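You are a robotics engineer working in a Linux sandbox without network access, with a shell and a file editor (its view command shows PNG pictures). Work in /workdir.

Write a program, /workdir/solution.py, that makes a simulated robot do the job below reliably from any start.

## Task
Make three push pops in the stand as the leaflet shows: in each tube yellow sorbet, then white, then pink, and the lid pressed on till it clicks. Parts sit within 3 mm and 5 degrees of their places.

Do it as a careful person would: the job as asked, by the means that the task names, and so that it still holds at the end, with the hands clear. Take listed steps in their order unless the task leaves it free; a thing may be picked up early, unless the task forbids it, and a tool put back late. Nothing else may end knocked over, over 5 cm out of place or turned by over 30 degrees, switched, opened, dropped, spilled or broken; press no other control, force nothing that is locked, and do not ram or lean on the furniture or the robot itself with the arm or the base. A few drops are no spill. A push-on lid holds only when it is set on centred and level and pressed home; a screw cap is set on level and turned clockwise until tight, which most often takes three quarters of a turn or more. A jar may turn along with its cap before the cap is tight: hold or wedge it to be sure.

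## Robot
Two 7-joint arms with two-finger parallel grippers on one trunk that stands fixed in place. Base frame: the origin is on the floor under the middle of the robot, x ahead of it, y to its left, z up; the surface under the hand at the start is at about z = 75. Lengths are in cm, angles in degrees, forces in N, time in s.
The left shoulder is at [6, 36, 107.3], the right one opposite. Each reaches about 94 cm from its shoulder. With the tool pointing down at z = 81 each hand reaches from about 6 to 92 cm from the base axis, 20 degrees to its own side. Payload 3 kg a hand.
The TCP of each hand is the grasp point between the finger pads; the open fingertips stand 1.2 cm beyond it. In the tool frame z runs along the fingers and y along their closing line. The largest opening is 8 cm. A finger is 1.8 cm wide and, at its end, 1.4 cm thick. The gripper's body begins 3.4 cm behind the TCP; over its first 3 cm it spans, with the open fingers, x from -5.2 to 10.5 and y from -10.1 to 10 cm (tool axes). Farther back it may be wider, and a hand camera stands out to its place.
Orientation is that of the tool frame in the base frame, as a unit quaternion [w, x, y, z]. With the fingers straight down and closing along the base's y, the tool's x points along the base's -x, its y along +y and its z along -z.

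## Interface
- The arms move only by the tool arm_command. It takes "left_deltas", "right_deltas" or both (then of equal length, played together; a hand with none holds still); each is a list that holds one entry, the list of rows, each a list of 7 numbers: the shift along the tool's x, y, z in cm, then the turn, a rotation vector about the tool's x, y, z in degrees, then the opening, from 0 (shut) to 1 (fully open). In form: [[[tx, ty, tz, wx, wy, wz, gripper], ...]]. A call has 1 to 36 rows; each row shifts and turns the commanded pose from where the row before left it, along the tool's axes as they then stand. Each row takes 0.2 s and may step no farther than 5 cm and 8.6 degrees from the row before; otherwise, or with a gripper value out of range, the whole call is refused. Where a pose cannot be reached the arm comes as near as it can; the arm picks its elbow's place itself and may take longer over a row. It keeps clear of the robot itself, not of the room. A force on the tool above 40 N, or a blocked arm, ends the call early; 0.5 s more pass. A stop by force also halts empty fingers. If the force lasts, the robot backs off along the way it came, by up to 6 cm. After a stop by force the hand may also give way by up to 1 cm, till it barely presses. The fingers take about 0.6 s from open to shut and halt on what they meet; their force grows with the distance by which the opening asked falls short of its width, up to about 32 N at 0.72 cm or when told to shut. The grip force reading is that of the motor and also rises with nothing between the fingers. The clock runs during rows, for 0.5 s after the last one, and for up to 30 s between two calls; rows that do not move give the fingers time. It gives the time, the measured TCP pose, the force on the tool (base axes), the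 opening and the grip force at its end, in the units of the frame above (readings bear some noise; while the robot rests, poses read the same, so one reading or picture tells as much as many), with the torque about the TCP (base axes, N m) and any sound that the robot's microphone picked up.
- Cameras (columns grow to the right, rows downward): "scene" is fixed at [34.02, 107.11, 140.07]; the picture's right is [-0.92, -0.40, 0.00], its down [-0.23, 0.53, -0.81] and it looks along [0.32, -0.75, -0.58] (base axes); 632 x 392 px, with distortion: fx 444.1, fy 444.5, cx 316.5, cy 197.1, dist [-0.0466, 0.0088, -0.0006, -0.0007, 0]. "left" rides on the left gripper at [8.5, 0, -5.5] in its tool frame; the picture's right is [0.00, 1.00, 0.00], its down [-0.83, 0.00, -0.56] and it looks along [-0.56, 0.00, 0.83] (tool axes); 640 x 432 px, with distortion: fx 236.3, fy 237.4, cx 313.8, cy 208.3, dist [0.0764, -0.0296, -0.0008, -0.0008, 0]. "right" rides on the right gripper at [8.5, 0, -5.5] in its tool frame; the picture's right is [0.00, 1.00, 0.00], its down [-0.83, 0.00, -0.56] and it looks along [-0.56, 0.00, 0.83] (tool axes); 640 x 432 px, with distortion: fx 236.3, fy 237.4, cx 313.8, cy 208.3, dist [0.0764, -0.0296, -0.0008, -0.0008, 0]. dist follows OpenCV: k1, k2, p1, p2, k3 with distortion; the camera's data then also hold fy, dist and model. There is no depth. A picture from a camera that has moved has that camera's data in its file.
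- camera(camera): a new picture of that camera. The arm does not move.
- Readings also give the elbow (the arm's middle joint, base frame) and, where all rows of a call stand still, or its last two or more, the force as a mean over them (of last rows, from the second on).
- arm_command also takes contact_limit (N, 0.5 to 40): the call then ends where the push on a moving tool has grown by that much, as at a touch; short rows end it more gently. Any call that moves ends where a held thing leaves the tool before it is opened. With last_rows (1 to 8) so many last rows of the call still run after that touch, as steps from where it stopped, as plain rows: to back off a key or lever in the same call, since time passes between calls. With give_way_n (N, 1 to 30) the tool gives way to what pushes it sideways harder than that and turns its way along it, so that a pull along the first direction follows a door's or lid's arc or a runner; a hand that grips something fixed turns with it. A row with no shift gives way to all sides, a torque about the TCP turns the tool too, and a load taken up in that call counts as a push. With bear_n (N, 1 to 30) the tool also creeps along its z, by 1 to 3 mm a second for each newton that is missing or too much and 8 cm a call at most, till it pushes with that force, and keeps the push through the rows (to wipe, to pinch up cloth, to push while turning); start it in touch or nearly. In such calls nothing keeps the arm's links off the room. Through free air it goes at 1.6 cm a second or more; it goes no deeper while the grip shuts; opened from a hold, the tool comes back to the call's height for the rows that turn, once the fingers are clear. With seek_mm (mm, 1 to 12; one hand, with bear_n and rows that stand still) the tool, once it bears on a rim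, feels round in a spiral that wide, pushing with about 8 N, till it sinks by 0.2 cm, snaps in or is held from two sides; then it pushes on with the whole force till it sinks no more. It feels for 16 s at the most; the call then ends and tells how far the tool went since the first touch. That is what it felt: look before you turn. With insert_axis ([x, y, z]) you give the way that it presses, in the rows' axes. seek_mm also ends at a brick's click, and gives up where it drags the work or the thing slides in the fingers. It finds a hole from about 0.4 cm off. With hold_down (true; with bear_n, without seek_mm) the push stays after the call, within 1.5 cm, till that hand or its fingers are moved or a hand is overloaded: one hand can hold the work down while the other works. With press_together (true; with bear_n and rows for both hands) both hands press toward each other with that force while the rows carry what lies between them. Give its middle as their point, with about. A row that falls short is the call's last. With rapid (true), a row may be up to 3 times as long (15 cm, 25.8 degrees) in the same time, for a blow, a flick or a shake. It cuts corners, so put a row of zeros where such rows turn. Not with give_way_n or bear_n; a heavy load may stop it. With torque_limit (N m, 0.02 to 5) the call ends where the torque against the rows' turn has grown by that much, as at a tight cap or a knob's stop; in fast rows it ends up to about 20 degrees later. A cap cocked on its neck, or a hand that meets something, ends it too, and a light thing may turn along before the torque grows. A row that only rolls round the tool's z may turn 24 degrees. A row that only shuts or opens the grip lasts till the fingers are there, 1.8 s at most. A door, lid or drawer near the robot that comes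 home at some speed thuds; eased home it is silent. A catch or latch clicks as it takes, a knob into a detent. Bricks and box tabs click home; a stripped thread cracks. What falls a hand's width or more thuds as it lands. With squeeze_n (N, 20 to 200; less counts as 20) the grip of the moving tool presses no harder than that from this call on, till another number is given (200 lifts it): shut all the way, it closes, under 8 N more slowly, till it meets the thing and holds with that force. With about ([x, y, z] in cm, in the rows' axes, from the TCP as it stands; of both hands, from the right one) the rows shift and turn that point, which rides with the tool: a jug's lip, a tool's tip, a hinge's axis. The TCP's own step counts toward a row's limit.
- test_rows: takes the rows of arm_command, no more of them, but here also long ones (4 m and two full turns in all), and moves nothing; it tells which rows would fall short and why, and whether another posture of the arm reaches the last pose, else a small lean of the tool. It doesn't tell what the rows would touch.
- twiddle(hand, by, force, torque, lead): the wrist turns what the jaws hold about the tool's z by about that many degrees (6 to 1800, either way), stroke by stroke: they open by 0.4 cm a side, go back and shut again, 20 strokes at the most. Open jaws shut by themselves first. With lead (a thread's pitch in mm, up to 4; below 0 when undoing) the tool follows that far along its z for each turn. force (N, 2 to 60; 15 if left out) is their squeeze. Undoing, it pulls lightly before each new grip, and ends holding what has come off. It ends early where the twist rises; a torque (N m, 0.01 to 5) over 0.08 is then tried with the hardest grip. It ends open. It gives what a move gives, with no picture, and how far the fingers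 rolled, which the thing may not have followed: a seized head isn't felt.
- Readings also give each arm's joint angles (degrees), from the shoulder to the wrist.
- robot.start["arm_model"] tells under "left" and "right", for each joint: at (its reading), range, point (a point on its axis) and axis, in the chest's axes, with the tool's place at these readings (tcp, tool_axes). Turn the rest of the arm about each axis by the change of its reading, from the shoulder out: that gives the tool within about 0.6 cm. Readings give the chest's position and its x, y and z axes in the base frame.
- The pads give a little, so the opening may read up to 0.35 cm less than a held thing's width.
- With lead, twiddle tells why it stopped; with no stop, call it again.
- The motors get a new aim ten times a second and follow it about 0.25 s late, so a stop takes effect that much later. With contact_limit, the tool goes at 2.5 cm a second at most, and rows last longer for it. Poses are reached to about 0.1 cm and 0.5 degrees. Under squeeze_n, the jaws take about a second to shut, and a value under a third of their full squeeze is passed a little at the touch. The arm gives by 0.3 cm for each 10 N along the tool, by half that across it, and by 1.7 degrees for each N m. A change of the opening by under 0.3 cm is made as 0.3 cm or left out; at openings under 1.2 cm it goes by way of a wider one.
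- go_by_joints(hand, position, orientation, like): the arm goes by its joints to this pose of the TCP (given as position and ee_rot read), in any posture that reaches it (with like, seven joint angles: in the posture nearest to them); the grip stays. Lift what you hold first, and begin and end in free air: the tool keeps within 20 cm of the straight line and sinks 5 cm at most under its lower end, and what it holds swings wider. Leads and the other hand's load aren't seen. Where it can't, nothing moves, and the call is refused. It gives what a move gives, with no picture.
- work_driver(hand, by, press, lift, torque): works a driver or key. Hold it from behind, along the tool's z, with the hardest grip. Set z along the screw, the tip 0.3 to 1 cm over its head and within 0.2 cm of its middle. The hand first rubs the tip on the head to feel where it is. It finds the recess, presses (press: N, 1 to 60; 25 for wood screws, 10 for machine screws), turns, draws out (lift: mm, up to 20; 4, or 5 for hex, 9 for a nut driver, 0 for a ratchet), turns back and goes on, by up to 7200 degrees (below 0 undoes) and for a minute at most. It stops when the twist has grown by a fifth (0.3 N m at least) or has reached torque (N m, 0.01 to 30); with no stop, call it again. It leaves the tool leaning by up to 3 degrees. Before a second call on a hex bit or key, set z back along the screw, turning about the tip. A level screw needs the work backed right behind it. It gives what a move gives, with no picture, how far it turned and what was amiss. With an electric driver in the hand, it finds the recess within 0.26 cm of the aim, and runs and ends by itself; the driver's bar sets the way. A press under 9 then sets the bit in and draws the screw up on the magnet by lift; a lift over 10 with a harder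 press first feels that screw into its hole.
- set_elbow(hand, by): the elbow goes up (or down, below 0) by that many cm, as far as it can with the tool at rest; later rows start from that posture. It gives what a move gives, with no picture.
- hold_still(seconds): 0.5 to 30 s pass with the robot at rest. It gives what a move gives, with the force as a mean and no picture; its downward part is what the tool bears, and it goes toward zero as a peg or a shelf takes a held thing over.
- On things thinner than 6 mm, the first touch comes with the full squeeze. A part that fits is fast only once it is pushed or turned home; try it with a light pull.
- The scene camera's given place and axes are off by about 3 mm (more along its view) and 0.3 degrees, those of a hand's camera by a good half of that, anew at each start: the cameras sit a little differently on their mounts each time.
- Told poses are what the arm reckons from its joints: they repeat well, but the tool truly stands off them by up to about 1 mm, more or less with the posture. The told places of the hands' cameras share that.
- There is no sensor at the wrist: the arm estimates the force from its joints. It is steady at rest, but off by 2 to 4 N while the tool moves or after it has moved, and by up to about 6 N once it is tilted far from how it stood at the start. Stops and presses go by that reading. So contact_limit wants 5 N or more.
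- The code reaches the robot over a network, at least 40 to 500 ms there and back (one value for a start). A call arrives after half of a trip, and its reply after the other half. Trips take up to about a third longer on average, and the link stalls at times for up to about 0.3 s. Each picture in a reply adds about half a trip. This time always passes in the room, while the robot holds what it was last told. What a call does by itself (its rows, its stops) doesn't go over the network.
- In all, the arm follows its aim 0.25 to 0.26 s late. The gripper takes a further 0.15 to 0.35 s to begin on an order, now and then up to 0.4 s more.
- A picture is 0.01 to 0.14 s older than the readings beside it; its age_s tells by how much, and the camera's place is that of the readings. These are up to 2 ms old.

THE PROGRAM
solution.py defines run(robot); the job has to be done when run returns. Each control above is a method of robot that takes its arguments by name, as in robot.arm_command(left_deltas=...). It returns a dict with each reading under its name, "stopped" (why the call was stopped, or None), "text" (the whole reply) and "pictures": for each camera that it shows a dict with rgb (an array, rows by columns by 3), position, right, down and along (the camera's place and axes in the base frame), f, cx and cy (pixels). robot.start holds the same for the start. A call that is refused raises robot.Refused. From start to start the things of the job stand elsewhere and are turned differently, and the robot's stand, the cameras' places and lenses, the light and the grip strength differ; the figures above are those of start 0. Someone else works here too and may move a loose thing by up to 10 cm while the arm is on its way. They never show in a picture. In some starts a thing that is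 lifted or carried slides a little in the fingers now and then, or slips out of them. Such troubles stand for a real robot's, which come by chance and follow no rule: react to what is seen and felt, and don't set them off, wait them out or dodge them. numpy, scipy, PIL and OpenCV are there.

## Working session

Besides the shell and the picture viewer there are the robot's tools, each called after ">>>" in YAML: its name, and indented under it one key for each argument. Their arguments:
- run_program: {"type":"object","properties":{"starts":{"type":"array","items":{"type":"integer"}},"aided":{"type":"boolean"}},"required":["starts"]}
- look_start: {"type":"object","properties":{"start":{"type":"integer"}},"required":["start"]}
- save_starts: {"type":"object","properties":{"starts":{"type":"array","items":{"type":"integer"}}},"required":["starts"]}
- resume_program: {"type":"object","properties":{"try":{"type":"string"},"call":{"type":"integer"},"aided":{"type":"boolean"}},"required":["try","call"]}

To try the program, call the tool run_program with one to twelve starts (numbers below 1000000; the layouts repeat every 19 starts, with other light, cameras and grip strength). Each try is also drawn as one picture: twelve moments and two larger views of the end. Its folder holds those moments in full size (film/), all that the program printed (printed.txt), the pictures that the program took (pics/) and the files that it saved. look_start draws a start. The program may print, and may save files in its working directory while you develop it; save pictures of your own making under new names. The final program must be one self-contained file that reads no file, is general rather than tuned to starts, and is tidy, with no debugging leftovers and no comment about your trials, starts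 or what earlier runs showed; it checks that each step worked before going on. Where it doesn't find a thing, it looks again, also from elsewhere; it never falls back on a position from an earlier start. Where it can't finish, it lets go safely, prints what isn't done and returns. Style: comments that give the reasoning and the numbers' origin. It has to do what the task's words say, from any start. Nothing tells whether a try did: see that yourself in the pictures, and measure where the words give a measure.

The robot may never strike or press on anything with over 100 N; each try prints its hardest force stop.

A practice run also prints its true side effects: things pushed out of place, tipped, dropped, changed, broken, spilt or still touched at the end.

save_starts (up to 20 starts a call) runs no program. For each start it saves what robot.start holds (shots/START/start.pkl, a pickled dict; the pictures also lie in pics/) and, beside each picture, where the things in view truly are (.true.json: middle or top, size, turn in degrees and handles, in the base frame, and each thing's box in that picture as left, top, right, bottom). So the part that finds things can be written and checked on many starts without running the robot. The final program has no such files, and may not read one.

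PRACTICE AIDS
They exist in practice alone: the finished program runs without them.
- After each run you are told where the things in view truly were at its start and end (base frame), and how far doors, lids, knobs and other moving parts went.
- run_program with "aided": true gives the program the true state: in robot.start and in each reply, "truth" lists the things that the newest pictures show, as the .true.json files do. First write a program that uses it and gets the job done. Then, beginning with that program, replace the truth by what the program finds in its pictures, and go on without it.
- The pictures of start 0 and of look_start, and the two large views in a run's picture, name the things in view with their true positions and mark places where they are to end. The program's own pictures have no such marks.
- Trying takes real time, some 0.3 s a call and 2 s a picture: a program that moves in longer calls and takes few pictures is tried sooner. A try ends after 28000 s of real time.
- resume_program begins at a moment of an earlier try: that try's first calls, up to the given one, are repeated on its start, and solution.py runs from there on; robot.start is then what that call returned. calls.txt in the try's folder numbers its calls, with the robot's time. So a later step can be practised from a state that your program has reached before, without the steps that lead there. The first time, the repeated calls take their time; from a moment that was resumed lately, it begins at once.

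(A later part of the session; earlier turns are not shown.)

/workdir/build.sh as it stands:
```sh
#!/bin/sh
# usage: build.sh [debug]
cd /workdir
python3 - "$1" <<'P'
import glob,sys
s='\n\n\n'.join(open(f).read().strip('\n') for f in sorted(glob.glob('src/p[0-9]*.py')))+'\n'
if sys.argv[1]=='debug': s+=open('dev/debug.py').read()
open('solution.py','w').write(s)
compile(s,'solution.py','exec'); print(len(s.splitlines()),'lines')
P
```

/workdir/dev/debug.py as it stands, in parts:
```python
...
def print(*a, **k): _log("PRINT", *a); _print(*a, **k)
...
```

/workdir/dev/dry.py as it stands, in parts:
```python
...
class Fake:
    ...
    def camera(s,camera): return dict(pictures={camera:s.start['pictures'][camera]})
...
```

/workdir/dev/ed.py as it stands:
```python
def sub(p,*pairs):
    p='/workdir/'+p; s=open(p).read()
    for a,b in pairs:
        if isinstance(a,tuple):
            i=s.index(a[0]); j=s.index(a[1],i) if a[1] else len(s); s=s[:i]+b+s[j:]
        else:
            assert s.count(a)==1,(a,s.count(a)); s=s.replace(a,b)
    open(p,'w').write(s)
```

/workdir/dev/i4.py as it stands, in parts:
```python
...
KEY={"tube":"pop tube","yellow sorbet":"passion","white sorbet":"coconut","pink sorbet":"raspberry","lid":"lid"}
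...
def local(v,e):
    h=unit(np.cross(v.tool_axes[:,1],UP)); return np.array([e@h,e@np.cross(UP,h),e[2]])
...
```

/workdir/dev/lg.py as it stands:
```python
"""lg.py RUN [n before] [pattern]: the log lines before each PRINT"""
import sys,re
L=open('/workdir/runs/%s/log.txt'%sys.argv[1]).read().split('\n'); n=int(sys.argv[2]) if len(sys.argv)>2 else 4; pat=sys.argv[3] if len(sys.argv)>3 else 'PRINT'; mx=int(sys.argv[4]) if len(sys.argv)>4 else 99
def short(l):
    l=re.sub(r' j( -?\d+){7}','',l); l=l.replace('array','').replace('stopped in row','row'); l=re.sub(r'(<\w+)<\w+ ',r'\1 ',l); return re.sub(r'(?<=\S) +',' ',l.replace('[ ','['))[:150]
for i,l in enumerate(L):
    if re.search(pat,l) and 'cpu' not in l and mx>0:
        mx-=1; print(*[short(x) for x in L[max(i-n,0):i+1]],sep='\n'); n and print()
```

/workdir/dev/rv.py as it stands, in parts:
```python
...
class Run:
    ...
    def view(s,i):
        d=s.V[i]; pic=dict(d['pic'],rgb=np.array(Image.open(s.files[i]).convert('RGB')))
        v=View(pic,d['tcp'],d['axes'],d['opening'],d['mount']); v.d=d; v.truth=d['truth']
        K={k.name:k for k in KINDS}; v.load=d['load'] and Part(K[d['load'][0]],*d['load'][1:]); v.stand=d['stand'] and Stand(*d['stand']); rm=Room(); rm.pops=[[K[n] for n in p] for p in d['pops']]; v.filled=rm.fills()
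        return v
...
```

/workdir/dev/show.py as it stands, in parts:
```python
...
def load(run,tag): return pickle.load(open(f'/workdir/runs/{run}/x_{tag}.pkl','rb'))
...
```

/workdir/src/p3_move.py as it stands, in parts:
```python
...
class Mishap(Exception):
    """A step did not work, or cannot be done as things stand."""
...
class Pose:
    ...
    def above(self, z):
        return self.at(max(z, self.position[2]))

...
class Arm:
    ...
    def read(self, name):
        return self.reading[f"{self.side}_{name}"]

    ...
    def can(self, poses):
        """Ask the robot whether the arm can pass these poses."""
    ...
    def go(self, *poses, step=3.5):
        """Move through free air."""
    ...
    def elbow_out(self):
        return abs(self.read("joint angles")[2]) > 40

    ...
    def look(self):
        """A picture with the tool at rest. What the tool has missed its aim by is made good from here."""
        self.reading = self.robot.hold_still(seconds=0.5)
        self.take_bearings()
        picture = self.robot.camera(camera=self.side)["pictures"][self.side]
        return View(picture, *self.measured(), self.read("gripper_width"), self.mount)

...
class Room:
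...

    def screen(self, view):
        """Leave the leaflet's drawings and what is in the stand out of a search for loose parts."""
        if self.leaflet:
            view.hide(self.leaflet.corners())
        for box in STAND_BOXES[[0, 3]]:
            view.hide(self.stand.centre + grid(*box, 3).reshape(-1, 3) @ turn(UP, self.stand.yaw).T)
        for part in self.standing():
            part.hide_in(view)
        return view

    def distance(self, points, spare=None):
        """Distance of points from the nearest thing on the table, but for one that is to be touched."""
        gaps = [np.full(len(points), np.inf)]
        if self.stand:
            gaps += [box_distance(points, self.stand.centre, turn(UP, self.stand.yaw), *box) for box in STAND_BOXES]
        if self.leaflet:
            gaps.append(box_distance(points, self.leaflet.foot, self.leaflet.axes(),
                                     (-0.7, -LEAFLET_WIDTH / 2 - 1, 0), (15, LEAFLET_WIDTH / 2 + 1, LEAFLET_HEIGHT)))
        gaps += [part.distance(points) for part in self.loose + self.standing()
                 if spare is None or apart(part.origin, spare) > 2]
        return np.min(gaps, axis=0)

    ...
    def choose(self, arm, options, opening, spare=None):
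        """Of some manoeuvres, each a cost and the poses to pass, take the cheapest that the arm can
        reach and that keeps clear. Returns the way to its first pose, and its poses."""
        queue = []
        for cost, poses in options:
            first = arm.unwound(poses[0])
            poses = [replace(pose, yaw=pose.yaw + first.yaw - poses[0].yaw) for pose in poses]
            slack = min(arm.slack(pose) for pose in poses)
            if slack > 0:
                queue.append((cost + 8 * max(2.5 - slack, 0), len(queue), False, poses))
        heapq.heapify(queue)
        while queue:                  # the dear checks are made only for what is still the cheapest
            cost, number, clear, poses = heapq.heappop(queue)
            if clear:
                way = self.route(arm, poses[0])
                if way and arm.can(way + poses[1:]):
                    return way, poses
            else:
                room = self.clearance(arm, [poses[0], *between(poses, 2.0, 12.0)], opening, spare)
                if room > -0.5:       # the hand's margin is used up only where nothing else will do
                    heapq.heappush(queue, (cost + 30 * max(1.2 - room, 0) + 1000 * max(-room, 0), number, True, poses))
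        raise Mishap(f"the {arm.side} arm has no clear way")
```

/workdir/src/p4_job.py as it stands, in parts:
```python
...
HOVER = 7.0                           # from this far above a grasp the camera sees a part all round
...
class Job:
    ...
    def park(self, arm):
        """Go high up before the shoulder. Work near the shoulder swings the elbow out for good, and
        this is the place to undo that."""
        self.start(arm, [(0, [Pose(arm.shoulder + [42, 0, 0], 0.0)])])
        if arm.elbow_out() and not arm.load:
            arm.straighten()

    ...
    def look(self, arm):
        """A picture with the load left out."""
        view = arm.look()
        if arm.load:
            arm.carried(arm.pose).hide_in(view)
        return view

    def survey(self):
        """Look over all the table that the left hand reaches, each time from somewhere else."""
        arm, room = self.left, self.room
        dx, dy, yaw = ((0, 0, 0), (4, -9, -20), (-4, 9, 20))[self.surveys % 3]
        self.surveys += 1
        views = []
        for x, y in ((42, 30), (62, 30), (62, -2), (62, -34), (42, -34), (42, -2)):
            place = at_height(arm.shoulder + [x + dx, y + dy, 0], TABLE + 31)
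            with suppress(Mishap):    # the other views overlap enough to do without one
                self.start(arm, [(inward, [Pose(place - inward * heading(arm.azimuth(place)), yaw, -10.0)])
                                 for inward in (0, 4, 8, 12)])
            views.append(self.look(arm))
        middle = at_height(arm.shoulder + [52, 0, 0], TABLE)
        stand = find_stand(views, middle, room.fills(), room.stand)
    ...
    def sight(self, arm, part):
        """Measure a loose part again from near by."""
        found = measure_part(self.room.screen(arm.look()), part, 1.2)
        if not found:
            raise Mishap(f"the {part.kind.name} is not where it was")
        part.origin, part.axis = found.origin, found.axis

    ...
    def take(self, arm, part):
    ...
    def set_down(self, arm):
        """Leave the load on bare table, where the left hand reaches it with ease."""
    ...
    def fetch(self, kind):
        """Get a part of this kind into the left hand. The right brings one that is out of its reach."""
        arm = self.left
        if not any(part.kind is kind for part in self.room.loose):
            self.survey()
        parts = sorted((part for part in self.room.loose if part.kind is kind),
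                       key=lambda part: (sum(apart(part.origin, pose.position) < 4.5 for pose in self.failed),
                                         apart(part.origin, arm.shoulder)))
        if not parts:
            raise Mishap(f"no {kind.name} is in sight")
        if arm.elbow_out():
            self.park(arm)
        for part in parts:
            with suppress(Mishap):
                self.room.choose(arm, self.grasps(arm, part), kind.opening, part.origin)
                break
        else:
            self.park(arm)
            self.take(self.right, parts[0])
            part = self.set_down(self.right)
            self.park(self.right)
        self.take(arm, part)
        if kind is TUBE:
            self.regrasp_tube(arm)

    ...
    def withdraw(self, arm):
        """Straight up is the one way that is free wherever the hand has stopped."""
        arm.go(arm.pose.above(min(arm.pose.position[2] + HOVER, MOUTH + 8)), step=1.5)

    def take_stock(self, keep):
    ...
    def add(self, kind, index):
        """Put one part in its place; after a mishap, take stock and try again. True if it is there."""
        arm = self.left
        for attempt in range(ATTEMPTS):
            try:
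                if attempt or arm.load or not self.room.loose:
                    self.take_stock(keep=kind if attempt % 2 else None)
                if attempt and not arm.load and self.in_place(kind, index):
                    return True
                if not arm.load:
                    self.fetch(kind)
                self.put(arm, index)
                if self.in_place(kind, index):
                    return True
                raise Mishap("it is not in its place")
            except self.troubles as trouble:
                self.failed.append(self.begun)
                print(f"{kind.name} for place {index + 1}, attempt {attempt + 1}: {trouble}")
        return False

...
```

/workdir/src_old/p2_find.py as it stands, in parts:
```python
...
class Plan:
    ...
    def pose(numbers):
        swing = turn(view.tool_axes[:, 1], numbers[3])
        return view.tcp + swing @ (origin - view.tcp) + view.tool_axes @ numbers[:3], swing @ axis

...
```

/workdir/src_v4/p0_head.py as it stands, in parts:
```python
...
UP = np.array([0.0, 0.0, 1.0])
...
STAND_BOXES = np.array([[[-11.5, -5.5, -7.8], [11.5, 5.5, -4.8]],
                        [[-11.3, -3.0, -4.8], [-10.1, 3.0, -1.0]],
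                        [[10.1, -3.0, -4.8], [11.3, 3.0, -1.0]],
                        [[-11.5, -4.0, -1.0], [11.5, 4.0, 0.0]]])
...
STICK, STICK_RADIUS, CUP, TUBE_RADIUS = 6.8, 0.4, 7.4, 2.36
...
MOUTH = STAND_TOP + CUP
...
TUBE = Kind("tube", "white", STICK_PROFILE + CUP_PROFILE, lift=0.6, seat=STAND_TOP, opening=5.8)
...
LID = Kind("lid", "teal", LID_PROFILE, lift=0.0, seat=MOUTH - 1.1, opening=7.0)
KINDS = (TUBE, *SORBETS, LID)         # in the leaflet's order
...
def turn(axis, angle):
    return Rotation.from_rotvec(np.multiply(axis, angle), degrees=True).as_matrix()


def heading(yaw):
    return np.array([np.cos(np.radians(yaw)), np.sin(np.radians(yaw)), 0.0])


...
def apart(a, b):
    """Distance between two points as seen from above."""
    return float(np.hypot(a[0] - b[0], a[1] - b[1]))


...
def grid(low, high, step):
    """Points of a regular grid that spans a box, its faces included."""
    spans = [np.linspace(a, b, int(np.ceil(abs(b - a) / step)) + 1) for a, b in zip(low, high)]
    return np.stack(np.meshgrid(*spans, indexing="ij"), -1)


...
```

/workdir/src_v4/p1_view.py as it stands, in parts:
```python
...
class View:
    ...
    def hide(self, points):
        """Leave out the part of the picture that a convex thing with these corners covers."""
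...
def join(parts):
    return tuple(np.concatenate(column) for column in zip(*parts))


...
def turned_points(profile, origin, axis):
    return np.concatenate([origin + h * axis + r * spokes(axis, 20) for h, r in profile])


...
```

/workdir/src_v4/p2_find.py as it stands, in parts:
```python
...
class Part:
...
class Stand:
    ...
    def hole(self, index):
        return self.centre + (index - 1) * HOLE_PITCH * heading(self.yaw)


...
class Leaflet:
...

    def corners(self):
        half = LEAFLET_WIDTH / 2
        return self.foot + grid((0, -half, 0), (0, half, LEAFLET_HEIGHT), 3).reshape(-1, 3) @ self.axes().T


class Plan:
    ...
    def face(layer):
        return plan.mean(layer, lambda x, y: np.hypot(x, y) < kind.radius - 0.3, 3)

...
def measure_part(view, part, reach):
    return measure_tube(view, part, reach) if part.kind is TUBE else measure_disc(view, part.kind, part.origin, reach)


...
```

>>> run_program:
  starts: [60,61,62,63,64,65]
  aided: true

```text
start 60: the program ran to its end; ended at 1372 s after 1008 calls; force stops 0; side effects: none; picture: runs/026_start60/film.png
truly, at the start (base frame, cm): push pop stand middle [50.0, 28.5, 78.9], turned -93.0 degrees; push pop tube middle [59.7, 60.9, 78.0], turned -71.0 degrees; passion fruit sorbet round middle [59.4, 3.4, 76.5], turned -122.0 degrees; coconut sorbet round middle [65.3, -0.4, 76.5], turned -122.0 degrees; raspberry sorbet round middle [71.2, -4.1, 76.5], turned -122.0 degrees; push pop tube middle [62.1, 54.1, 78.0], turned -71.0 degrees; passion fruit sorbet round middle [55.6, -2.5, 76.5], turned -122.0 degrees; coconut sorbet round middle [61.5, -6.3, 76.5], turned -122.0 degrees; raspberry sorbet round middle [67.4, -10.0, 76.5], turned -122.0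 degrees; push pop tube middle [64.5, 47.3, 78.0], turned -71.0 degrees; passion fruit sorbet round middle [51.8, -8.4, 76.5], turned -122.0 degrees; coconut sorbet round middle [57.7, -12.2, 76.5], turned -122.0 degrees; raspberry sorbet round middle [63.6, -15.9, 76.5], turned -122.0 degrees; push pop lid middle [66.0, 20.6, 75.7], turned 104.0 degrees; push pop lid middle [71.3, 34.7, 75.7], turned 25.0 degrees; push pop lid middle [75.5, 22.5, 75.7], turned -68.0 degrees
truly, at the end (base frame, cm): push pop stand middle [50.0, 28.5, 78.9], turned -92.0 degrees; push pop tube middle [50.0, 28.5, 83.1], turned -54.0 degrees; passion fruit sorbet round middle [50.4, 35.9, 84.4], turned -96.0 degrees; coconut sorbet round middle [50.3, 35.9, 86.5], turned -96.0 degrees; push pop tube middle [50.3, 35.9, 83.1], turned -36.0 degrees; passion fruit sorbet round middle [49.8, 28.6, 84.4], turned -94.0 degrees; coconut sorbet round middle [49.9, 28.6, 86.5], turned -94.0 degrees; push pop tube middle [49.7, 20.9, 83.1], turned -53.0 degrees; passion fruit sorbet round middle [49.8, 20.8, 84.4], turned -81.0 degrees; coconut sorbet round middle [49.8, 21.0, 86.5], turned 2.0 degrees; raspberry sorbet round middle [49.7, 21.0, 88.7], turned -81.0 degrees; push pop lid middle [50.3, 35.9, 89.8], turned 131.0 degrees; push pop lid middle [57.6, 23.0, 77.1], turned 157.0 degrees; push pop lid middle [50.0, 28.5, 89.8], turned -90.0 degrees; basket hoop middle [61.0, -40.0, 75.8], turned -90.0 degrees; pulp bag middle [75.0, -39.5, 78.1], turned 0.0 degrees
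white sorbet for place 3, attempt 1: the white sorbet is not where it was
white sorbet for place 3, attempt 2: dropped on purpose
pink sorbet for place 1, attempt 1: dropped on purpose
pink sorbet for place 2, attempt 1: dropped on purpose
pink sorbet for place 3, attempt 1: dropped on purpose
lid for place 1, attempt 1: dropped on purpose
lid for place 1, attempt 2: the stand is not where it was
lid for place 2, attempt 1: dropped on purpose
lid for place 3, attempt 1: dropped on purpose
lid for place 3, attempt 2: the lid is not where it was
lid for place 3, attempt 3: the lid is not where it was
lid for place 3, attempt 4: the lid is not where it was
Not done: pop 3 lacks its lid and what follows.
cpu 246 pics 216

start 61: the program ran to its end; ended at 1425 s after 1017 calls; force stops 0; side effects: none; picture: runs/026_start61/film.png
truly, at the start (base frame, cm): push pop stand middle [64.5, 33.1, 78.9], turned -175.0 degrees; push pop tube middle [81.9, 63.2, 78.0], turned -94.0 degrees; passion fruit sorbet round middle [61.4, 15.4, 76.5], turned -91.0 degrees; coconut sorbet round middle [68.4, 15.2, 76.5], turned -91.0 degrees; raspberry sorbet round middle [75.4, 15.1, 76.5], turned -91.0 degrees; push pop tube middle [81.4, 56.0, 78.0], turned -94.0 degrees; passion fruit sorbet round middle [61.3, 8.4, 76.5], turned -91.0 degrees; coconut sorbet round middle [68.3, 8.2, 76.5], turned -91.0 degrees; raspberry sorbet round middle [75.3, 8.1, 76.5], turned -91.0 degrees; push pop tube middle [80.9, 48.8, 78.0], turned -94.0 degrees; passion fruit sorbet round middle [61.2, 1.4, 76.5], turned -91.0 degrees; coconut sorbet round middle [68.2, 1.2, 76.5], turned -91.0 degrees; raspberry sorbet round middle [75.2, 1.1, 76.5], turned -91.0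 degrees; push pop lid middle [62.6, 46.5, 75.7], turned -93.0 degrees; push pop lid middle [84.7, 36.1, 75.7], turned -51.0 degrees; push pop lid middle [83.6, 25.5, 75.7], turned -24.0 degrees
truly, at the end (base frame, cm): push pop stand middle [64.5, 33.1, 78.9], turned -175.0 degrees; push pop tube middle [64.5, 33.1, 83.1], turned -178.0 degrees; passion fruit sorbet round middle [57.0, 32.4, 84.4], turned -158.0 degrees; coconut sorbet round middle [71.9, 33.6, 86.5], turned 170.0 degrees; push pop tube middle [57.0, 32.4, 83.1], turned -161.0 degrees; passion fruit sorbet round middle [64.6, 33.0, 84.4], turned -145.0 degrees; coconut sorbet round middle [56.9, 32.3, 86.5], turned -142.0 degrees; raspberry sorbet round middle [64.6, 33.1, 88.7], turned -145.0 degrees; push pop tube middle [71.9, 33.7, 83.1], turned -58.0 degrees; passion fruit sorbet round middle [71.8, 33.6, 84.4], turned -147.0 degrees; coconut sorbet round middle [64.6, 33.1, 86.5], turned -147.0 degrees; raspberry sorbet round middle [71.8, 33.8, 88.7], turned -146.0 degrees; push pop lid middle [62.6, 39.7, 77.5], turned -39.0 degrees; push pop lid middle [64.5, 33.1, 89.8], turned 46.0 degrees; push pop lid middle [57.0, 32.4, 89.8], turned -93.0 degrees; basket hoop middle [71.0, -30.0, 75.8], turned -90.0 degrees
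tube for place 1, attempt 1: dropped on purpose
tube for place 3, attempt 1: dropped on purpose
white sorbet for place 1, attempt 1: the white sorbet is not where it was
white sorbet for place 1, attempt 2: dropped on purpose
lid for place 1, attempt 1: the left arm stopped: stopped in row 4 (left hand): the held thing left the tool; the commanded pose is now the measured one
lid for place 1, attempt 2: dropped on purpose
lid for place 2, attempt 1: dropped on purpose
lid for place 3, attempt 1: no lid is in sight
lid for place 3, attempt 2: no lid is in sight
lid for place 3, attempt 3: the stand is not in sight
lid for place 3, attempt 4: no lid is in sight
Not done: pop 3 lacks its lid and what follows.
cpu 262 pics 224

start 62: the program ran to its end; ended at 1192 s after 793 calls; force stops 0; side effects: pops tube3 on the floor; picture: runs/026_start62/film.png
truly, at the start (base frame, cm): push pop stand middle [59.0, 29.9, 78.9], turned 29.0 degrees; push pop tube middle [72.1, 65.2, 78.0], turned -90.0 degrees; passion fruit sorbet round middle [65.3, 10.7, 76.5], turned -113.0 degrees; coconut sorbet round middle [71.8, 8.0, 76.5], turned -113.0 degrees; raspberry sorbet round middle [78.2, 5.3, 76.5], turned -113.0 degrees; push pop tube middle [72.1, 58.0, 78.0], turned -90.0 degrees; passion fruit sorbet round middle [62.6, 4.2, 76.5], turned -113.0 degrees; coconut sorbet round middle [69.1, 1.5, 76.5], turned -113.0 degrees; raspberry sorbet round middle [75.5, -1.2, 76.5], turned -113.0 degrees; push pop tube middle [72.1, 50.8, 78.0], turned -90.0 degrees; passion fruit sorbet round middle [59.9, -2.3, 76.5], turned -113.0 degrees; coconut sorbet round middle [66.4, -5.0, 76.5], turned -113.0 degrees; raspberry sorbet round middle [72.8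, -7.7, 76.5], turned -113.0 degrees; push pop lid middle [55.7, 51.6, 75.7], turned -153.0 degrees; push pop lid middle [87.0, 60.1, 75.7], turned -49.0 degrees; push pop lid middle [77.8, 35.2, 75.7], turned 30.0 degrees
truly, at the end (base frame, cm): push pop stand middle [59.0, 29.9, 78.9], turned 29.0 degrees; push pop tube middle [59.0, 29.9, 83.1], turned -153.0 degrees; passion fruit sorbet round middle [52.5, 26.3, 84.4], turned -174.0 degrees; coconut sorbet round middle [52.4, 26.2, 86.5], turned -157.0 degrees; push pop tube middle [52.4, 26.3, 83.1], turned -178.0 degrees; passion fruit sorbet round middle [59.1, 30.0, 84.4], turned -145.0 degrees; coconut sorbet round middle [59.1, 29.9, 86.5], turned -158.0 degrees; raspberry sorbet round middle [59.1, 29.9, 88.7], turned -144.0 degrees; passion fruit sorbet round middle [59.9, -2.3, 76.5], turned -113.0 degrees; coconut sorbet round middle [66.4, -5.0, 76.5], turned -113.0 degrees; raspberry sorbet round middle [72.8, -7.7, 76.5], turned -113.0 degrees; push pop lid middle [52.4, 26.3, 89.8], turned -179.0 degrees; push pop lid middle [59.0, 29.9, 89.8], turned -86.0 degrees; push pop lid middle [77.8, 35.0, 75.7], turned 30.0 degrees; basket hoop middle [66.0, -35.0, 75.8], turned -90.0 degrees; juice pan middle [67.8, -52.5, 76.3], turned -90.0 degrees
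tube for place 1, attempt 1: dropped on purpose
tube for place 1, attempt 2: the hole is not where it was
tube for place 3, attempt 1: dropped on purpose
tube for place 3, attempt 2: the right arm has no clear way
tube for place 3, attempt 3: the right arm has no clear way
tube for place 3, attempt 4: the right arm has no clear way
Not done: pop 3 lacks its tube and what follows.
white sorbet for place 1, attempt 1: the white sorbet is not where it was
lid for place 1, attempt 1: dropped on purpose
lid for place 2, attempt 1: dropped on purpose
cpu 213 pics 172

start 63: the program ran to its end; ended at 1064 s after 776 calls; force stops 0; side effects: pops tube2 on the floor; picture: runs/026_start63/film.png
truly, at the start (base frame, cm): push pop stand middle [63.9, 24.9, 78.9], turned 103.0 degrees; push pop tube middle [75.9, 63.3, 78.0], turned -96.0 degrees; passion fruit sorbet round middle [70.0, 2.5, 76.5], turned -117.0 degrees; coconut sorbet round middle [76.2, -0.7, 76.5], turned -117.0 degrees; raspberry sorbet round middle [82.4, -4.0, 76.5], turned -117.0 degrees; push pop tube middle [75.2, 56.2, 78.0], turned -96.0 degrees; passion fruit sorbet round middle [66.8, -3.7, 76.5], turned -117.0 degrees; coconut sorbet round middle [73.0, -6.9, 76.5], turned -117.0 degrees; raspberry sorbet round middle [79.2, -10.2, 76.5], turned -117.0 degrees; push pop tube middle [74.4, 49.0, 78.0], turned -96.0 degrees; passion fruit sorbet round middle [63.6, -9.9, 76.5], turned -117.0 degrees; coconut sorbet round middle [69.8, -13.2, 76.5], turned -117.0 degrees; raspberry sorbet round middle [76.0, -16.4, 76.5], turned -117.0 degrees; push pop lid middle [83.3, 38.8, 75.7], turned -109.0 degrees; push pop lid middle [77.4, 18.8, 75.7], turned -114.0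 degrees; push pop lid middle [80.5, 28.8, 75.7], turned -71.0 degrees
truly, at the end (base frame, cm): push pop stand middle [63.9, 24.9, 78.9], turned 103.0 degrees; push pop tube middle [63.9, 24.8, 83.1], turned -52.0 degrees; raspberry sorbet round middle [63.8, 24.8, 88.7], turned -75.0 degrees; push pop tube middle [62.3, 32.2, 83.1], turned -50.0 degrees; passion fruit sorbet round middle [63.6, -9.9, 76.5], turned -117.0 degrees; coconut sorbet round middle [69.8, -13.2, 76.5], turned -117.0 degrees; raspberry sorbet round middle [76.0, -16.4, 76.5], turned -117.0 degrees; push pop lid middle [62.3, 32.2, 89.8], turned -126.0 degrees; push pop lid middle [79.3, 29.1, 76.8], turned -19.0 degrees; push pop lid middle [80.6, 28.7, 75.7], turned -71.0 degrees; basket hoop middle [71.0, -40.0, 75.8], turned -90.0 degrees
tube for place 2, attempt 1: dropped on purpose
tube for place 3, attempt 1: no tube is in sight
tube for place 3, attempt 2: no tube is in sight
tube for place 3, attempt 3: no tube is in sight
tube for place 3, attempt 4: no tube is in sight
Not done: pop 3 lacks its tube and what follows.
lid for place 1, attempt 1: dropped on purpose
lid for place 1, attempt 2: the lid is not where it was
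lid for place 2, attempt 1: the lid is not where it was
lid for place 2, attempt 2: the lid is not where it was
lid for place 2, attempt 3: the lid is not where it was
lid for place 2, attempt 4: the lid is not where it was
Not done: pop 2 lacks its lid and what follows.
cpu 243 pics 173

start 64: the program ran to its end; ended at 2054 s after 11294 calls; force stops 0; side effects: pops tube2 on the floor; picture: runs/026_start64/film.png
truly, at the start (base frame, cm): push pop stand middle [57.9, 26.7, 78.9], turned -88.0 degrees; push pop tube middle [67.9, 62.9, 78.0], turned -83.0 degrees; passion fruit sorbet round middle [62.3, 4.6, 76.5], turned -90.0 degrees; coconut sorbet round middle [69.3, 4.6, 76.5], turned -90.0 degrees; raspberry sorbet round middle [76.3, 4.7, 76.5], turned -90.0 degrees; push pop tube middle [68.8, 55.8, 78.0], turned -83.0 degrees; passion fruit sorbet round middle [62.3, -2.4, 76.5], turned -90.0 degrees; coconut sorbet round middle [69.3, -2.4, 76.5], turned -90.0 degrees; raspberry sorbet round middle [76.3, -2.3, 76.5], turned -90.0 degrees; push pop tube middle [69.7, 48.7, 78.0], turned -83.0 degrees; passion fruit sorbet round middle [62.3, -9.4, 76.5], turned -90.0 degrees; coconut sorbet round middle [69.3, -9.4, 76.5], turned -90.0 degrees; raspberry sorbet round middle [76.3, -9.3, 76.5], turned -90.0 degrees; push pop lid middle [76.6, 27.5, 75.7], turned -79.0 degrees; push pop lid middle [43.7, 34.1, 75.7], turned 21.0 degrees; push pop lid middle [71.7, 14.4, 75.7], turned -74.0 degrees
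truly, at the end (base frame, cm): push pop stand middle [57.9, 26.7, 78.9], turned -88.0 degrees; push pop tube middle [57.8, 26.8, 83.1], turned -45.0 degrees; passion fruit sorbet round middle [62.3, 4.6, 76.5], turned -90.0 degrees; coconut sorbet round middle [69.3, 4.6, 76.5], turned -90.0 degrees; raspberry sorbet round middle [76.3, 4.7, 76.5], turned -90.0 degrees; passion fruit sorbet round middle [62.3, -2.4, 76.5], turned -90.0 degrees; coconut sorbet round middle [69.3, -2.4, 76.5], turned -90.0 degrees; raspberry sorbet round middle [76.3, -2.3, 76.5], turned -90.0 degrees; push pop tube middle [57.7, 34.3, 83.1], turned -121.0 degrees; passion fruit sorbet round middle [62.3, -9.4, 76.5], turned -90.0 degrees; coconut sorbet round middle [69.3, -9.4, 76.5], turned -90.0 degrees; raspberry sorbet round middle [76.3, -9.3, 76.5], turned -90.0 degrees; push pop lid middle [76.6, 27.5, 75.7], turned -79.0 degrees; push pop lid middle [43.7, 34.1, 75.7], turned 21.0 degrees; push pop lid middle [71.7, 14.4, 75.7], turned -74.0 degrees; basket hoop middle [61.0, -40.0, 75.8], turned -90.0 degrees
tube for place 2, attempt 1: dropped on purpose
tube for place 3, attempt 1: no tube is in sight
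tube for place 3, attempt 2: no tube is in sight
tube for place 3, attempt 3: the right arm stopped: out of reach
tube for place 3, attempt 4: the right arm stopped: out of reach
Not done: pop 3 lacks its tube and what follows.
yellow sorbet for place 1, attempt 1: the right arm has no clear way
yellow sorbet for place 1, attempt 2: the right arm stopped: out of reach
yellow sorbet for place 1, attempt 3: the right arm stopped: out of reach
yellow sorbet for place 1, attempt 4: the right arm stopped: out of reach
Not done: pop 1 lacks its yellow sorbet and what follows.
yellow sorbet for place 2, attempt 1: the right arm has no clear way
yellow sorbet for place 2, attempt 2: the right arm stopped: out of reach
yellow sorbet for place 2, attempt 3: the right arm stopped: out of reach
yellow sorbet for place 2, attempt 4: the right arm stopped: out of reach
Not done: pop 2 lacks its yellow sorbet and what follows.
cpu 1128 pics 65

start 65: the program ran to its end; ended at 1295 s after 918 calls; force stops 0; side effects: none; picture: runs/026_start65/film.png
truly, at the start (base frame, cm): push pop stand middle [55.4, 26.0, 78.9], turned -87.0 degrees; push pop tube middle [61.5, 63.4, 78.0], turned -82.0 degrees; passion fruit sorbet round middle [55.1, 5.6, 76.5], turned -115.0 degrees; coconut sorbet round middle [61.4, 2.6, 76.5], turned -115.0 degrees; raspberry sorbet round middle [67.7, -0.4, 76.5], turned -115.0 degrees; push pop tube middle [62.4, 56.2, 78.0], turned -82.0 degrees; passion fruit sorbet round middle [52.1, -0.7, 76.5], turned -115.0 degrees; coconut sorbet round middle [58.4, -3.7, 76.5], turned -115.0 degrees; raspberry sorbet round middle [64.7, -6.7, 76.5], turned -115.0 degrees; push pop tube middle [63.4, 49.1, 78.0], turned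 -82.0 degrees; passion fruit sorbet round middle [49.1, -7.0, 76.5], turned -115.0 degrees; coconut sorbet round middle [55.4, -10.0, 76.5], turned -115.0 degrees; raspberry sorbet round middle [61.8, -13.0, 76.5], turned -115.0 degrees; push pop lid middle [68.7, 28.1, 75.7], turned 99.0 degrees; push pop lid middle [73.0, 37.1, 75.7], turned -84.0 degrees; push pop lid middle [87.2, -4.4, 75.7], turned 118.0 degrees
truly, at the end (base frame, cm): push pop stand middle [55.4, 26.0, 78.9], turned -87.0 degrees; push pop tube middle [55.8, 18.5, 83.1], turned -28.0 degrees; passion fruit sorbet round middle [54.8, 33.5, 84.4], turned -53.0 degrees; coconut sorbet round middle [78.6, 28.9, 76.1], turned -84.0 degrees; raspberry sorbet round middle [55.1, 33.5, 88.7], turned -81.0 degrees; push pop tube middle [55.4, 26.1, 83.1], turned -46.0 degrees; passion fruit sorbet round middle [55.9, 18.6, 84.4], turned 150.0 degrees; coconut sorbet round middle [54.9, 33.6, 86.5], turned -71.0 degrees; raspberry sorbet round middle [61.9, -1.2, 76.5], turned -125.0 degrees; push pop tube middle [55.0, 33.6, 83.1], turned -121.0 degrees; passion fruit sorbet round middle [55.5, 26.0, 84.4], turned -68.0 degrees; coconut sorbet round middle [55.5, 26.2, 86.5], turned -70.0 degrees; raspberry sorbet round middle [55.5, 26.2, 88.7], turned -69.0 degrees; push pop lid middle [55.0, 33.6, 89.8], turned -109.0 degrees; push pop lid middle [55.4, 26.1, 89.8], turned 168.0 degrees; basket hoop middle [61.0, -40.0, 75.8], turned -90.0 degrees
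tube for place 1, attempt 1: dropped on purpose
yellow sorbet for place 2, attempt 1: dropped on purpose
white sorbet for place 1, attempt 1: dropped on purpose
white sorbet for place 3, attempt 1: the white sorbet is not where it was
white sorbet for place 3, attempt 2: the white sorbet is not where it was
white sorbet for place 3, attempt 3: the white sorbet is not where it was
white sorbet for place 3, attempt 4: the white sorbet is not where it was
Not done: pop 3 lacks its white sorbet and what follows.
pink sorbet for place 2, attempt 1: the pink sorbet is not where it was
pink sorbet for place 2, attempt 2: dropped on purpose
lid for place 1, attempt 1: dropped on purpose
lid for place 2, attempt 1: dropped on purpose
cpu 224 pics 196
```

```bash
cd /workdir/dev; python3 - <<'P'
import glob,re,numpy as np
for f in sorted(glob.glob('../runs/026_*/log.txt')):
    L=open(f).read().split('\n'); drop=None
    for l in L:
        if ' DROP ' in l: drop=l
        if ' LANDED ' in l:
            m=re.search(r"DROP \('(\w+).*\) (\d+) (\d+) \[([^]]*)\]",drop); p=np.array(m[4].split(),float)
            T=eval(l[l.index('[('):l.index('] stand')+1]) if '[(' in l else []
            T=[t for t in T if not (t[0][2]>82 and t[1]<3 and (m[1]!='lid' or t[0][2]<90))]
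            T.sort(key=lambda t:np.hypot(*(np.array(t[0])-p)[:2]))
            print(f[17:19],m[1],m[2]+'/'+m[3],p.round(),'->',T[:2] if m[1] in('tube','lid') else T[:1])
P
```

```text
60 white 8/10 [51. 18. 95.] -> [([53.3, 14.4, 76.1], 0)]
60 pink 12/16 [55. 27. 95.] -> [([77.8, 21.8, 76.1], 180)]
60 pink 5/15 [62.  2. 92.] -> [([65.2, -4.6, 76.5], 0)]
60 pink 5/12 [57.  3. 90.] -> [([59.4, -4.6, 76.5], 0)]
60 lid 6/9 [55. 32. 94.] -> [([59.0, 27.5, 75.7], 0), ([71.3, 34.7, 75.7], 0)]
60 lid 2/9 [68. 34. 91.] -> [([74.2, 34.9, 75.7], 0), ([70.6, 23.4, 75.7], 0)]
60 lid 10/11 [50. 21. 95.] -> [([57.6, 23.0, 77.1], 143)]
61 tube 1/18 [60. 53. 91.] -> [([60.7, 52.6, 77.4], 90), ([81.4, 56.0, 78.0], 90)]
61 tube 0/23 [58. 61. 90.] -> [([57.5, 56.9, 77.4], 90)]
61 white 4/10 [61. 20. 92.] -> [([62.1, 16.3, 76.5], 0)]
61 lid 12/13 [57. 32. 95.] -> [([62.5, 46.6, 75.7], 0), ([83.0, 35.3, 75.7], 0)]
61 lid 9/10 [64. 33. 95.] -> [([62.6, 39.7, 77.5], 52), ([83.0, 35.3, 75.7], 0)]
62 tube 3/16 [53. 56. 93.] -> [([58.0, 59.7, 82.1], 180), ([72.1, 58.0, 78.0], 90)]
62 tube 13/22 [58. 50. 99.] -> [([31.3, 124.1, 2.4], 90)]
62 lid 6/10 [54. 35. 93.] -> [([54.4, 39.7, 75.7], 0), ([77.8, 35.2, 75.7], 0)]
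62 lid 3/8 [71. 33. 92.] -> [([77.8, 35.0, 75.7], 0), ([87.0, 60.1, 75.7], 0)]
63 tube 6/10 [ 63.  34. 100.] -> [([75.9, 63.3, 78.0], 90), ([109.6, 73.1, 2.4], 90)]
63 lid 15/24 [68. 27. 97.] -> [([79.3, 29.1, 76.8], 27), ([80.6, 28.7, 75.7], 0)]
64 tube 8/9 [ 58.  27. 104.] -> [([25.9, 41.2, 77.4], 91), ([67.9, 63.0, 78.0], 90)]
65 tube 5/13 [52. 55. 96.] -> [([53.4, 59.6, 77.4], 90), ([62.4, 56.2, 78.0], 90)]
65 yellow 8/13 [54. 16. 97.] -> [([56.4, 1.4, 76.5], 180)]
65 white 9/15 [58. 21. 97.] -> [([78.6, 28.9, 76.1], 0)]
65 pink 4/13 [61.  2. 97.] -> [([61.9, -1.2, 76.5], 0)]
65 lid 2/7 [66. 29. 91.] -> [([67.5, 28.2, 75.7], 0), ([73.0, 37.1, 75.7], 0)]
65 lid 6/10 [60. 27. 97.] -> [([58.5, 27.3, 78.7], 0), ([87.2, -4.4, 75.7], 0)]
```

```bash
cd /workdir/dev; echo "## 65"; python3 lg.py 026_start65 3 "white sorbet for place 3" 2; echo "## 62"; python3 lg.py 026_start62 4 "hole is not"; echo "## 61"; python3 lg.py 026_start61 5 "stand is not in"; echo "## 64"; grep -v cannot ../runs/026_start64/log.txt | awk '/for place 3, attempt 2/{f=1} f' | grep -v "survey\|^ *[0-9.]*      \|stand \[" | sed 's/ off .* j / j /' | cut -c1-150 | head -24; grep cannot ../runs/026_start64/log.txt | sed -n '1p;2p;3000p' | cut -c1-330
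```

```text
## 65
 679.8 sight white sorbet [78.56 28.92 75.11] d [-0.1 0.05 -0.07] s 0.93 err [-0.04 0.02 0.09] tilt 0
 683.8 play feel<take 9 [78.52, 28.91, 79.99] F [-1.4, 1.5, 1.5] w 5.57 0.1 
 683.8 LOOK 101 sight<take [78.51 28.91 79.96] yaw 0 lean 10 off [0.04 -0.01 0.06]
 683.8 PRINT white sorbet for place 3, attempt 1: the white sorbet is not where it was

 734.6 sight white sorbet [78.6 28.94 75.1 ] d [-0.04 0.05 -0.08] s 0.97 err [-0. 0.04 0.08] tilt 0
 738.9 play feel<take 10 [78.49, 28.9, 79.93] F [-0.4, 1.4, 1.3] w 5.57 0.0 
 738.9 LOOK 110 sight<take [78.49 28.89 79.94] yaw 15 lean 10 off [-0.02 -0.03 0.05]
 738.9 PRINT white sorbet for place 3, attempt 2: the white sorbet is not where it was

## 62
 207.6 play feel<put_tube 16 [52.19, 26.4, 96.15] F [1.6, -0.8, -0.4] w 4.7 33.2 
 207.6 LOOK 27 sight_load<put_tube [52.2 26.39 96.16] yaw -61 lean 43 off [-0.07 0.04 0.01]
 207.6 held tube [4.26 0.1 3.83] ax 47.6 d [0.59 0.1 -0.32] s 0.77 err [-0.06 0.02 -0.04] tilt 5
 207.6 hole None False
 207.6 PRINT tube for place 1, attempt 2: the hole is not where it was

## 61
1332.1 LOOK 210 look<survey [40.19 34.2 105.95] yaw -0 lean -10 off [0.2 -0.17 -0.05]
1332.1 stand [62.29 32.82] 5.0 s 0.00 ('err', ([-2.21, -0.28]))
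1332.1 stand [63.96 33.15] 5.1 s 0.52 ('err', ([-0.54, 0.05]))
1332.1 stand [65.91 33.14] 5.1 s 0.19 ('err', ([1.41, 0.04]))
1332.1 stand [62.3 32.82] 5.0 s 0.00 ('err', ([-2.2 , -0.28]))
1332.1 PRINT lid for place 3, attempt 3: the stand is not in sight

## 64
 342.2 PRINT tube for place 3, attempt 2: no tube is in sight
 381.0 SURVEY Stand(centre=array([57.82, 26.7 , 82.8 ]), yaw=np.float64(-88.20014829492659), support=np.float64(0.7940058566708004)) Leaflet(foot=arra
 400.1 LOOK 62 rise<in_place<add [63.75 21.33 98.28] yaw 20 lean -0 j 125 -64 -90 109 -65 81 73
 400.1    seated tube None err [ 0.26 -7.6   0.  ] tilt 0
 406.7   straighten [85.8, -72.3, -62.8, 136.0, -58.7, 95.1, 47.5] -> [0.2, -22.3, 0.0, 141.7, -0.5, 60.4, 0.8] [48.0, 35.95, 107.29] None
 407.6   play go<start<park 1 [48.03, 36.06, 107.32] F [-2.5, 0.9, -0.6] w 5.8 0.0  
 408.8   play set_opening<take<fetch 1 [47.99, -36.0, 107.26] F [0.1, 0.5, -0.2] w 5.8 0.0  
 416.7 LOOK 63 sight<take<fetch [23.38 38.61 84.79] yaw 225 lean -20 j 62 50 20 84 -43 37 -120
 416.7    sight tube [25.96 41.55 77.16] d [-0.12  0.15 -0.2 ] s 0.85 err [-0.15  0.14 -0.24] tilt 91
 419.1   play go<take<fetch 1 [23.23, 38.88, 84.8] F [0.7, -0.3, -0.6] w 5.8 0.1  
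 421.3   play feel<take<fetch 7 [23.19, 38.89, 81.49] F [-0.2, 0.7, -0.8] w 5.8 0.0  
 421.3 LOOK 64 sight<take<fetch [23.21 38.89 81.52] yaw 225 lean -20 j 55 57 30 81 -57 40 -113
 421.3    sight tube [25.93 41.52 77.07] d [-0.03 -0.03 -0.09] s 0.85 err [-0.19  0.11 -0.33] tilt 91
 424.7   play feel<take<fetch 8 [23.11, 38.83, 77.53] F [-0.9, 0.3, -0.3] w 5.8 0.0  
 426.4   play set_opening<close_to<close_on 1 [23.11, 38.82, 77.52] F [-1.0, 0.1, -0.3] w 4.67 40.0  
 427.7   play go<take<fetch 5 [23.15, 38.83, 82.33] F [-1.7, -0.2, -1.7] w 4.67 39.9 out of reach 
 427.7 PRINT tube for place 3, attempt 3: the right arm stopped: out of reach
 428.5   play go<withdraw<take_stock 5 [23.14, 38.84, 82.31] F [-1.9, -0.1, -1.9] w 4.67 39.5 out of reach 
 428.5 PRINT tube for place 3, attempt 4: the right arm stopped: out of reach
 428.5 PRINT Not done: pop 3 lacks its tube and what follows.
 428.5 === ADD yellow sorbet 0
 547.7   play set_opening<take<fetch 1 [23.14, 38.84, 82.31] F [-1.8, -0.1, -1.9] w 5.58 0.0  thud
 547.7 PRINT yellow sorbet for place 1, attempt 1: the right arm has no clear way
 630.4   play go<withdraw<take_stock 5 [23.14, 38.84, 82.31] F [-2.0, -0.1, -1.8] w 5.58 0.0 out of reach 
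 295.8   cannot choose<start<survey<take_stock [ 67.99   2.01 106.  ] [  0. -10.   0.] 2 short: row 2 (row 2: joint 1 at its end (1 is at the shoulder); short by 3.2 cm and 0.0 degrees; another posture of the arm reaches the last pose) [127.1, -43.8, -105.0, 89.7, -38.3, 89.0, 25.5]
 332.8   cannot choose<start<survey<fetch [ 65.29  -2.62 106.  ] [-20. -10.   0.] 1 short: row 1 (row 1: joint 1 at its end (1 is at the shoulder); short by 8.2 cm and 0.0 degrees; another posture of the arm reaches the last pose) [144.5, -55.7, -102.2, 74.4, -51.4, 98.8, 14.9]
 631.9   cannot choose<fetch<add<make_pops [62.99 -2.53 77.62] [-120.   25.    0.] 6 short: row 1, 2, 3, 4, 5, 6 (row 1: the arm would meet the other arm; short by 0.8 cm and 2.0 degrees; no clear posture reaches the last pose from here) [0.4, -22.1, -0.4, 141.4, -0.3, 60.8, -0.1]
```

```bash
cd /workdir/dev; python3 - <<'P'
import glob,re,numpy as np,collections
C=collections.Counter(); N=collections.Counter()
for f in sorted(glob.glob('../runs/02[56]_*/log.txt')):
    prev=0
    for l in open(f):
        if ' LOOK ' in l:
            j=list(map(int,l.split(' j ')[1].split())); who='<'.join(l.split()[3].split('<')[:2]); p=np.array(re.search(r'\[([^]]*)\]',l)[1].split(),float)
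            key=(who,)+((round(p[0]/2)*2,round(p[1]/3)*3) if 'survey' in who and 'calib' not in who else ())
            N[key]+=1
            if abs(j[2])>40 and abs(prev)<=40: C[key]+=1
            prev=j[2]
        if 'straighten' in l: prev=0
print([(k,v,N[k]) for k,v in C.most_common(12)])
P
grep "look<survey" ../runs/026_start64/log.txt | sed 's/ off .* j / j /' | cut -c1-130 | sed -n 7,24p
```

```text
[(('rise<in_place',), 16, 273), (('sight_load<sight_stand',), 13, 382), (('sight_load<put_tube',), 8, 46), (('look<survey', 44, 75), 7, 26), (('sight_load<regrasp_tube',), 7, 106), (('look<survey', 52, 57), 4, 34), (('look<survey', 48, 66), 4, 37), (('look<survey', 44, 42), 4, 22), (('sight_load<take',), 3, 240), (('look<survey', 52, 24), 2, 33), (('sight<take',), 2, 514), (('look<survey', 48, 3), 2, 37)]
 153.5 LOOK 22 look<survey<take_stock [ 52.    57.01 105.92] yaw -20 lean -10 j 11 -3 -33 122 -9 69 -38
 156.5 LOOK 23 look<survey<take_stock [ 71.96  57.02 106.13] yaw -20 lean -10 j 6 37 -32 71 12 84 -44
 160.3 LOOK 24 look<survey<take_stock [ 72.12  24.96 106.02] yaw -20 lean -10 j 29 31 -25 77 10 84 -17
 164.0 LOOK 25 look<survey<take_stock [ 65.4   -2.62 106.07] yaw -20 lean -10 j 43 41 -18 60 13 91 7
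 166.8 LOOK 26 look<survey<take_stock [ 52.07  -6.98 106.02] yaw -20 lean -10 j 58 22 -19 90 10 79 17
 170.6 LOOK 27 look<survey<take_stock [ 51.94  24.9  106.05] yaw -20 lean -10 j 43 -7 -28 126 -5 70 -3
 251.2 LOOK 37 look<survey<fetch [ 44.    75.01 106.1 ] yaw 20 lean -10 j 21 14 -70 112 8 72 -32
 254.2 LOOK 38 look<survey<fetch [ 63.99  75.   105.96] yaw 20 lean -10 j -4 46 -50 64 29 92 -27
 258.1 LOOK 39 look<survey<fetch [ 64.01  43.02 105.95] yaw 20 lean -10 j 41 20 -55 102 18 78 1
 261.9 LOOK 40 look<survey<fetch [ 64.08  10.92 105.91] yaw 20 lean -10 j 58 26 -44 91 24 79 28
 264.9 LOOK 41 look<survey<fetch [ 43.97  10.99 105.95] yaw 20 lean -10 j 74 -16 -41 133 -2 65 56
 268.7 LOOK 42 look<survey<fetch [ 44.07  43.07 106.05] yaw 20 lean -10 j 51 -39 -55 139 -27 78 34
 288.1 LOOK 43 look<survey<take_stock [ 48.02  65.99 106.05] yaw -0 lean -10 j 63 -36 -84 116 -39 82 -6
 291.9 LOOK 44 look<survey<take_stock [ 67.93  66.05 106.  ] yaw -0 lean -10 j 117 -50 -114 69 -46 96 -5
 295.8 LOOK 45 look<survey<take_stock [ 68.07  34.1  106.04] yaw -0 lean -10 j 127 -44 -105 90 -38 89 26
 300.3 LOOK 46 look<survey<take_stock [ 64.59   3.85 106.02] yaw -0 lean -10 j 163 -49 -110 77 -38 90 49
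 303.2 LOOK 47 look<survey<take_stock [ 47.98   2.08 105.93] yaw -0 lean -10 j 139 -35 -90 113 -28 76 60
 307.1 LOOK 48 look<survey<take_stock [ 47.9   33.93 106.15] yaw 0 lean -10 j 84 -53 -67 132 -42 88 40
```

```bash
cd /workdir/dev; python3 lg.py 026_start61 5 "held thing left the tool; the" 1 | cut -c1-130; python3 - <<'P'
from ed import sub
sub('src/p3_move.py',
(('''    def screen(self, view):''','''    def distance(self, points, spare=None):'''),
'''    def screen(self, view, within=np.inf):
        """Leave the leaflet's drawings, the stand and its tubes out of a search for loose parts,
        as far as they are within some distance of the camera."""
        shapes = [self.stand.centre + grid(*box, 1.5).reshape(-1, 3) @ turn(UP, self.stand.yaw).T
                  for box in STAND_BOXES[[0, 3]]]
        shapes += [turned_points(((0.0, LID.radius), (CUP + 0.2, LID.radius)), self.stand.hole(i), UP)
                   for i, pop in enumerate(self.pops) if pop]
        for points in shapes + ([self.leaflet.face()] if self.leaflet else []):
            view.hide(points[np.linalg.norm(points - view.eye, axis=-1) < within])
        return view

'''),
('''        heapq.heapify(queue)
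        while queue:                  # the dear checks are made only for what is still the cheapest
''','''        heapq.heapify(queue)
        asked = 0
        while queue and asked < 25:   # the dear checks are made only for what is still the cheapest
'''),
('''                if way and arm.can(way + poses[1:]):
                    return way, poses
''','''                if way and arm.can(way + poses[1:]):
                    return way, poses
                asked += 1
'''))
sub('src/p2_find.py',('    def corners(self):','    def face(self):'))
sub('src/p4_job.py',
('''        found = measure_part(self.room.screen(arm.look()), part, 1.2)
''','''        view = arm.look()
        found = measure_part(self.room.screen(view, np.linalg.norm(part.origin - view.eye)), part, 1.2)
'''),
('''        arm, room = self.left, self.room
''','''        arm, room = self.left, self.room
        if arm.elbow_out():
            self.park(arm)
'''),
('''        else:
            self.park(arm)
            self.take(self.right, parts[0])
            part = self.set_down(self.right)
            self.park(self.right)
''','''        else:
            part = min(parts, key=lambda part: part.origin[1])
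            if part.origin[1] > 15:   # farther over, the right arm would come under the left
                raise Mishap(f"the {kind.name} is out of reach")
            self.park(arm)
            self.take(self.right, part)
            part = self.set_down(self.right)
            self.park(self.right)
'''),
('''        """Straight up is the one way that is free wherever the hand has stopped."""
        arm.go(arm.pose.above(min(arm.pose.position[2] + HOVER, MOUTH + 8)), step=1.5)
''','''        """Straight up, as far as the arm can, is the one way that is free wherever it has stopped."""
        with suppress(Mishap):
            arm.go(arm.pose.above(min(arm.pose.position[2] + HOVER, MOUTH + 8)), step=1.5)
'''),
('''                if attempt or arm.load or not self.room.loose:''','''                if attempt or arm.load or self.right.load or not self.room.loose:'''))
P
grep -n "corners()" ../src/*.py *.py | head; cat k1.py | head -30
```

```text
 874.7 LOOK 139 sight<take [62.56 46.55 79.17] yaw -60 lean 0 off [0.02 -0.04 0.06]
 874.7 sight lid [62.56 46.57 75.11] d [0.02 -0.01 -0.01] s 0.92 err [-0.04 0.07 0.06] tilt 0
 878.2 play feel<take 6 [62.53, 46.54, 76.51] F [1.0, -1.6, 2.2] w 6.98 0.1 
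 880.1 play set_opening<close_to 1 [62.53, 46.54, 76.51] F [0.9, -1.6, 2.4] w 5.21 35.4 
 881.7 play go<take 5 [62.53, 46.53, 81.86] F [-0.6, 0.3, 1.3] w 3.17 0.1 row 4 (left hand): the held thing left the tool; 
 881.7 PRINT lid for place 1, attempt 1: the left arm stopped: row 4 (left hand): the held thing left the tool; the commanded pose

g4.py:9:        v.remount(m); v.hide(Lf.corners())
# sight on recorded views
from i4 import *
K={k.name:k for k in KINDS}; R=collections.defaultdict(list); rng=np.random.default_rng(0)
for n in sys.argv[1:]:
    r=Run(n)
    for i,d in enumerate(r.V):
        if not d['who'].startswith('sight<'): continue
        v=r.view(i); tip=v.tcp
        T=[t for t in v.truth if 'stand' not in t['name'] and t['centre'][2]<80]; t=min(T,key=lambda t:apart(t['centre'],tip))
        k=[K[a] for a,b in KEY.items() if b in t['name']][0]; c=np.array(t['centre'])
        if apart(c,tip)>(5 if k is TUBE else 1.5): continue
        a=heading(t['yaw']+90) if k is TUBE else UP
        o=c-a*(k.profile[0][0]+k.height)/2
        p=measure_part(v,Part(k,o+np.r_[rng.uniform(-.4,.4,2),0],a),1.2)
        if not p: print(n,i,k.name,'None'); continue
        e=local(v,p.origin-o); R[n,k.name[:4],d['side'][0]].append([*e,p.support])
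        if np.abs(e).max()>.3: print(n,i,k.name,e.round(2),round(p.support,2))
for k,e in sorted(R.items()):
    e=np.array(e); print(*k,len(e),'mean',e.mean(0).round(2),'sd',e.std(0).round(2))
```

```bash
cd /workdir/dev; python3 - <<'P'
from ed import sub
sub('src/p3_move.py',('''        while queue and asked < 25: ''','''        while queue and asked < 60: '''))
P
cat > m5.py <<'P'
from i4 import *
K={k.name:k for k in KINDS}; LEAF=pickle.load(open('leaf.pkl','rb')); rng=np.random.default_rng(0); S=[]
for n in sys.argv[1:]:
    r=Run(n)
    for i,d in enumerate(r.V):
        if not d['who'].startswith('sight<'): continue
        v=r.view(i); tip=v.tcp
        T=[t for t in v.truth if any(b in t['name'] for b in KEY.values()) and t['centre'][2]<80]; t=min(T,key=lambda t:apart(t['centre'],tip))
        k=[K[a] for a,b in KEY.items() if b in t['name']][0]; c=np.array(t['centre'])
        if apart(c,tip)>(5 if k is TUBE else 1.5) or (k is not TUBE and 5<t['tilt']<175): continue
        a=heading(t['yaw']+90) if k is TUBE else UP
        if k is TUBE and (v.tcp-c)@a<0: a=-a
        o=c-a*(k.profile[0][0]+k.height)/2
        rm=Room(); rm.stand=v.stand; rm.leaflet=Leaflet(*LEAF[int(n.split('start')[1])%19]); rm.pops=[[K[x] for x in p] for p in d['pops']]
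        p=measure_part(rm.screen(v,np.linalg.norm(o-v.eye)),Part(k,o+np.r_[rng.uniform(-.4,.4,2),0],a),1.2)
        if not p: print(n,i,k.name,'None'); continue
        e=local(v,p.origin-o); S.append(p.support)
        if np.abs(e).max()>.35: print(n,i,k.name,e.round(2),round(p.support,2))
print(len(S),np.percentile(S,[0,1,5,50]))
P
time python3 m5.py 026_start65 026_start60 026_start61 025_start55 025_start53 025_start50
```

```text
025_start53 55 white sorbet [ 0.37 -0.05 -0.32] 0.62
226 [0.537 0.581 0.621 0.857]
real	0m17.157s
user	0m16.353s
sys	0m1.438s
```

```bash
cd /workdir; ./build.sh debug
```

```text
1658 lines
```

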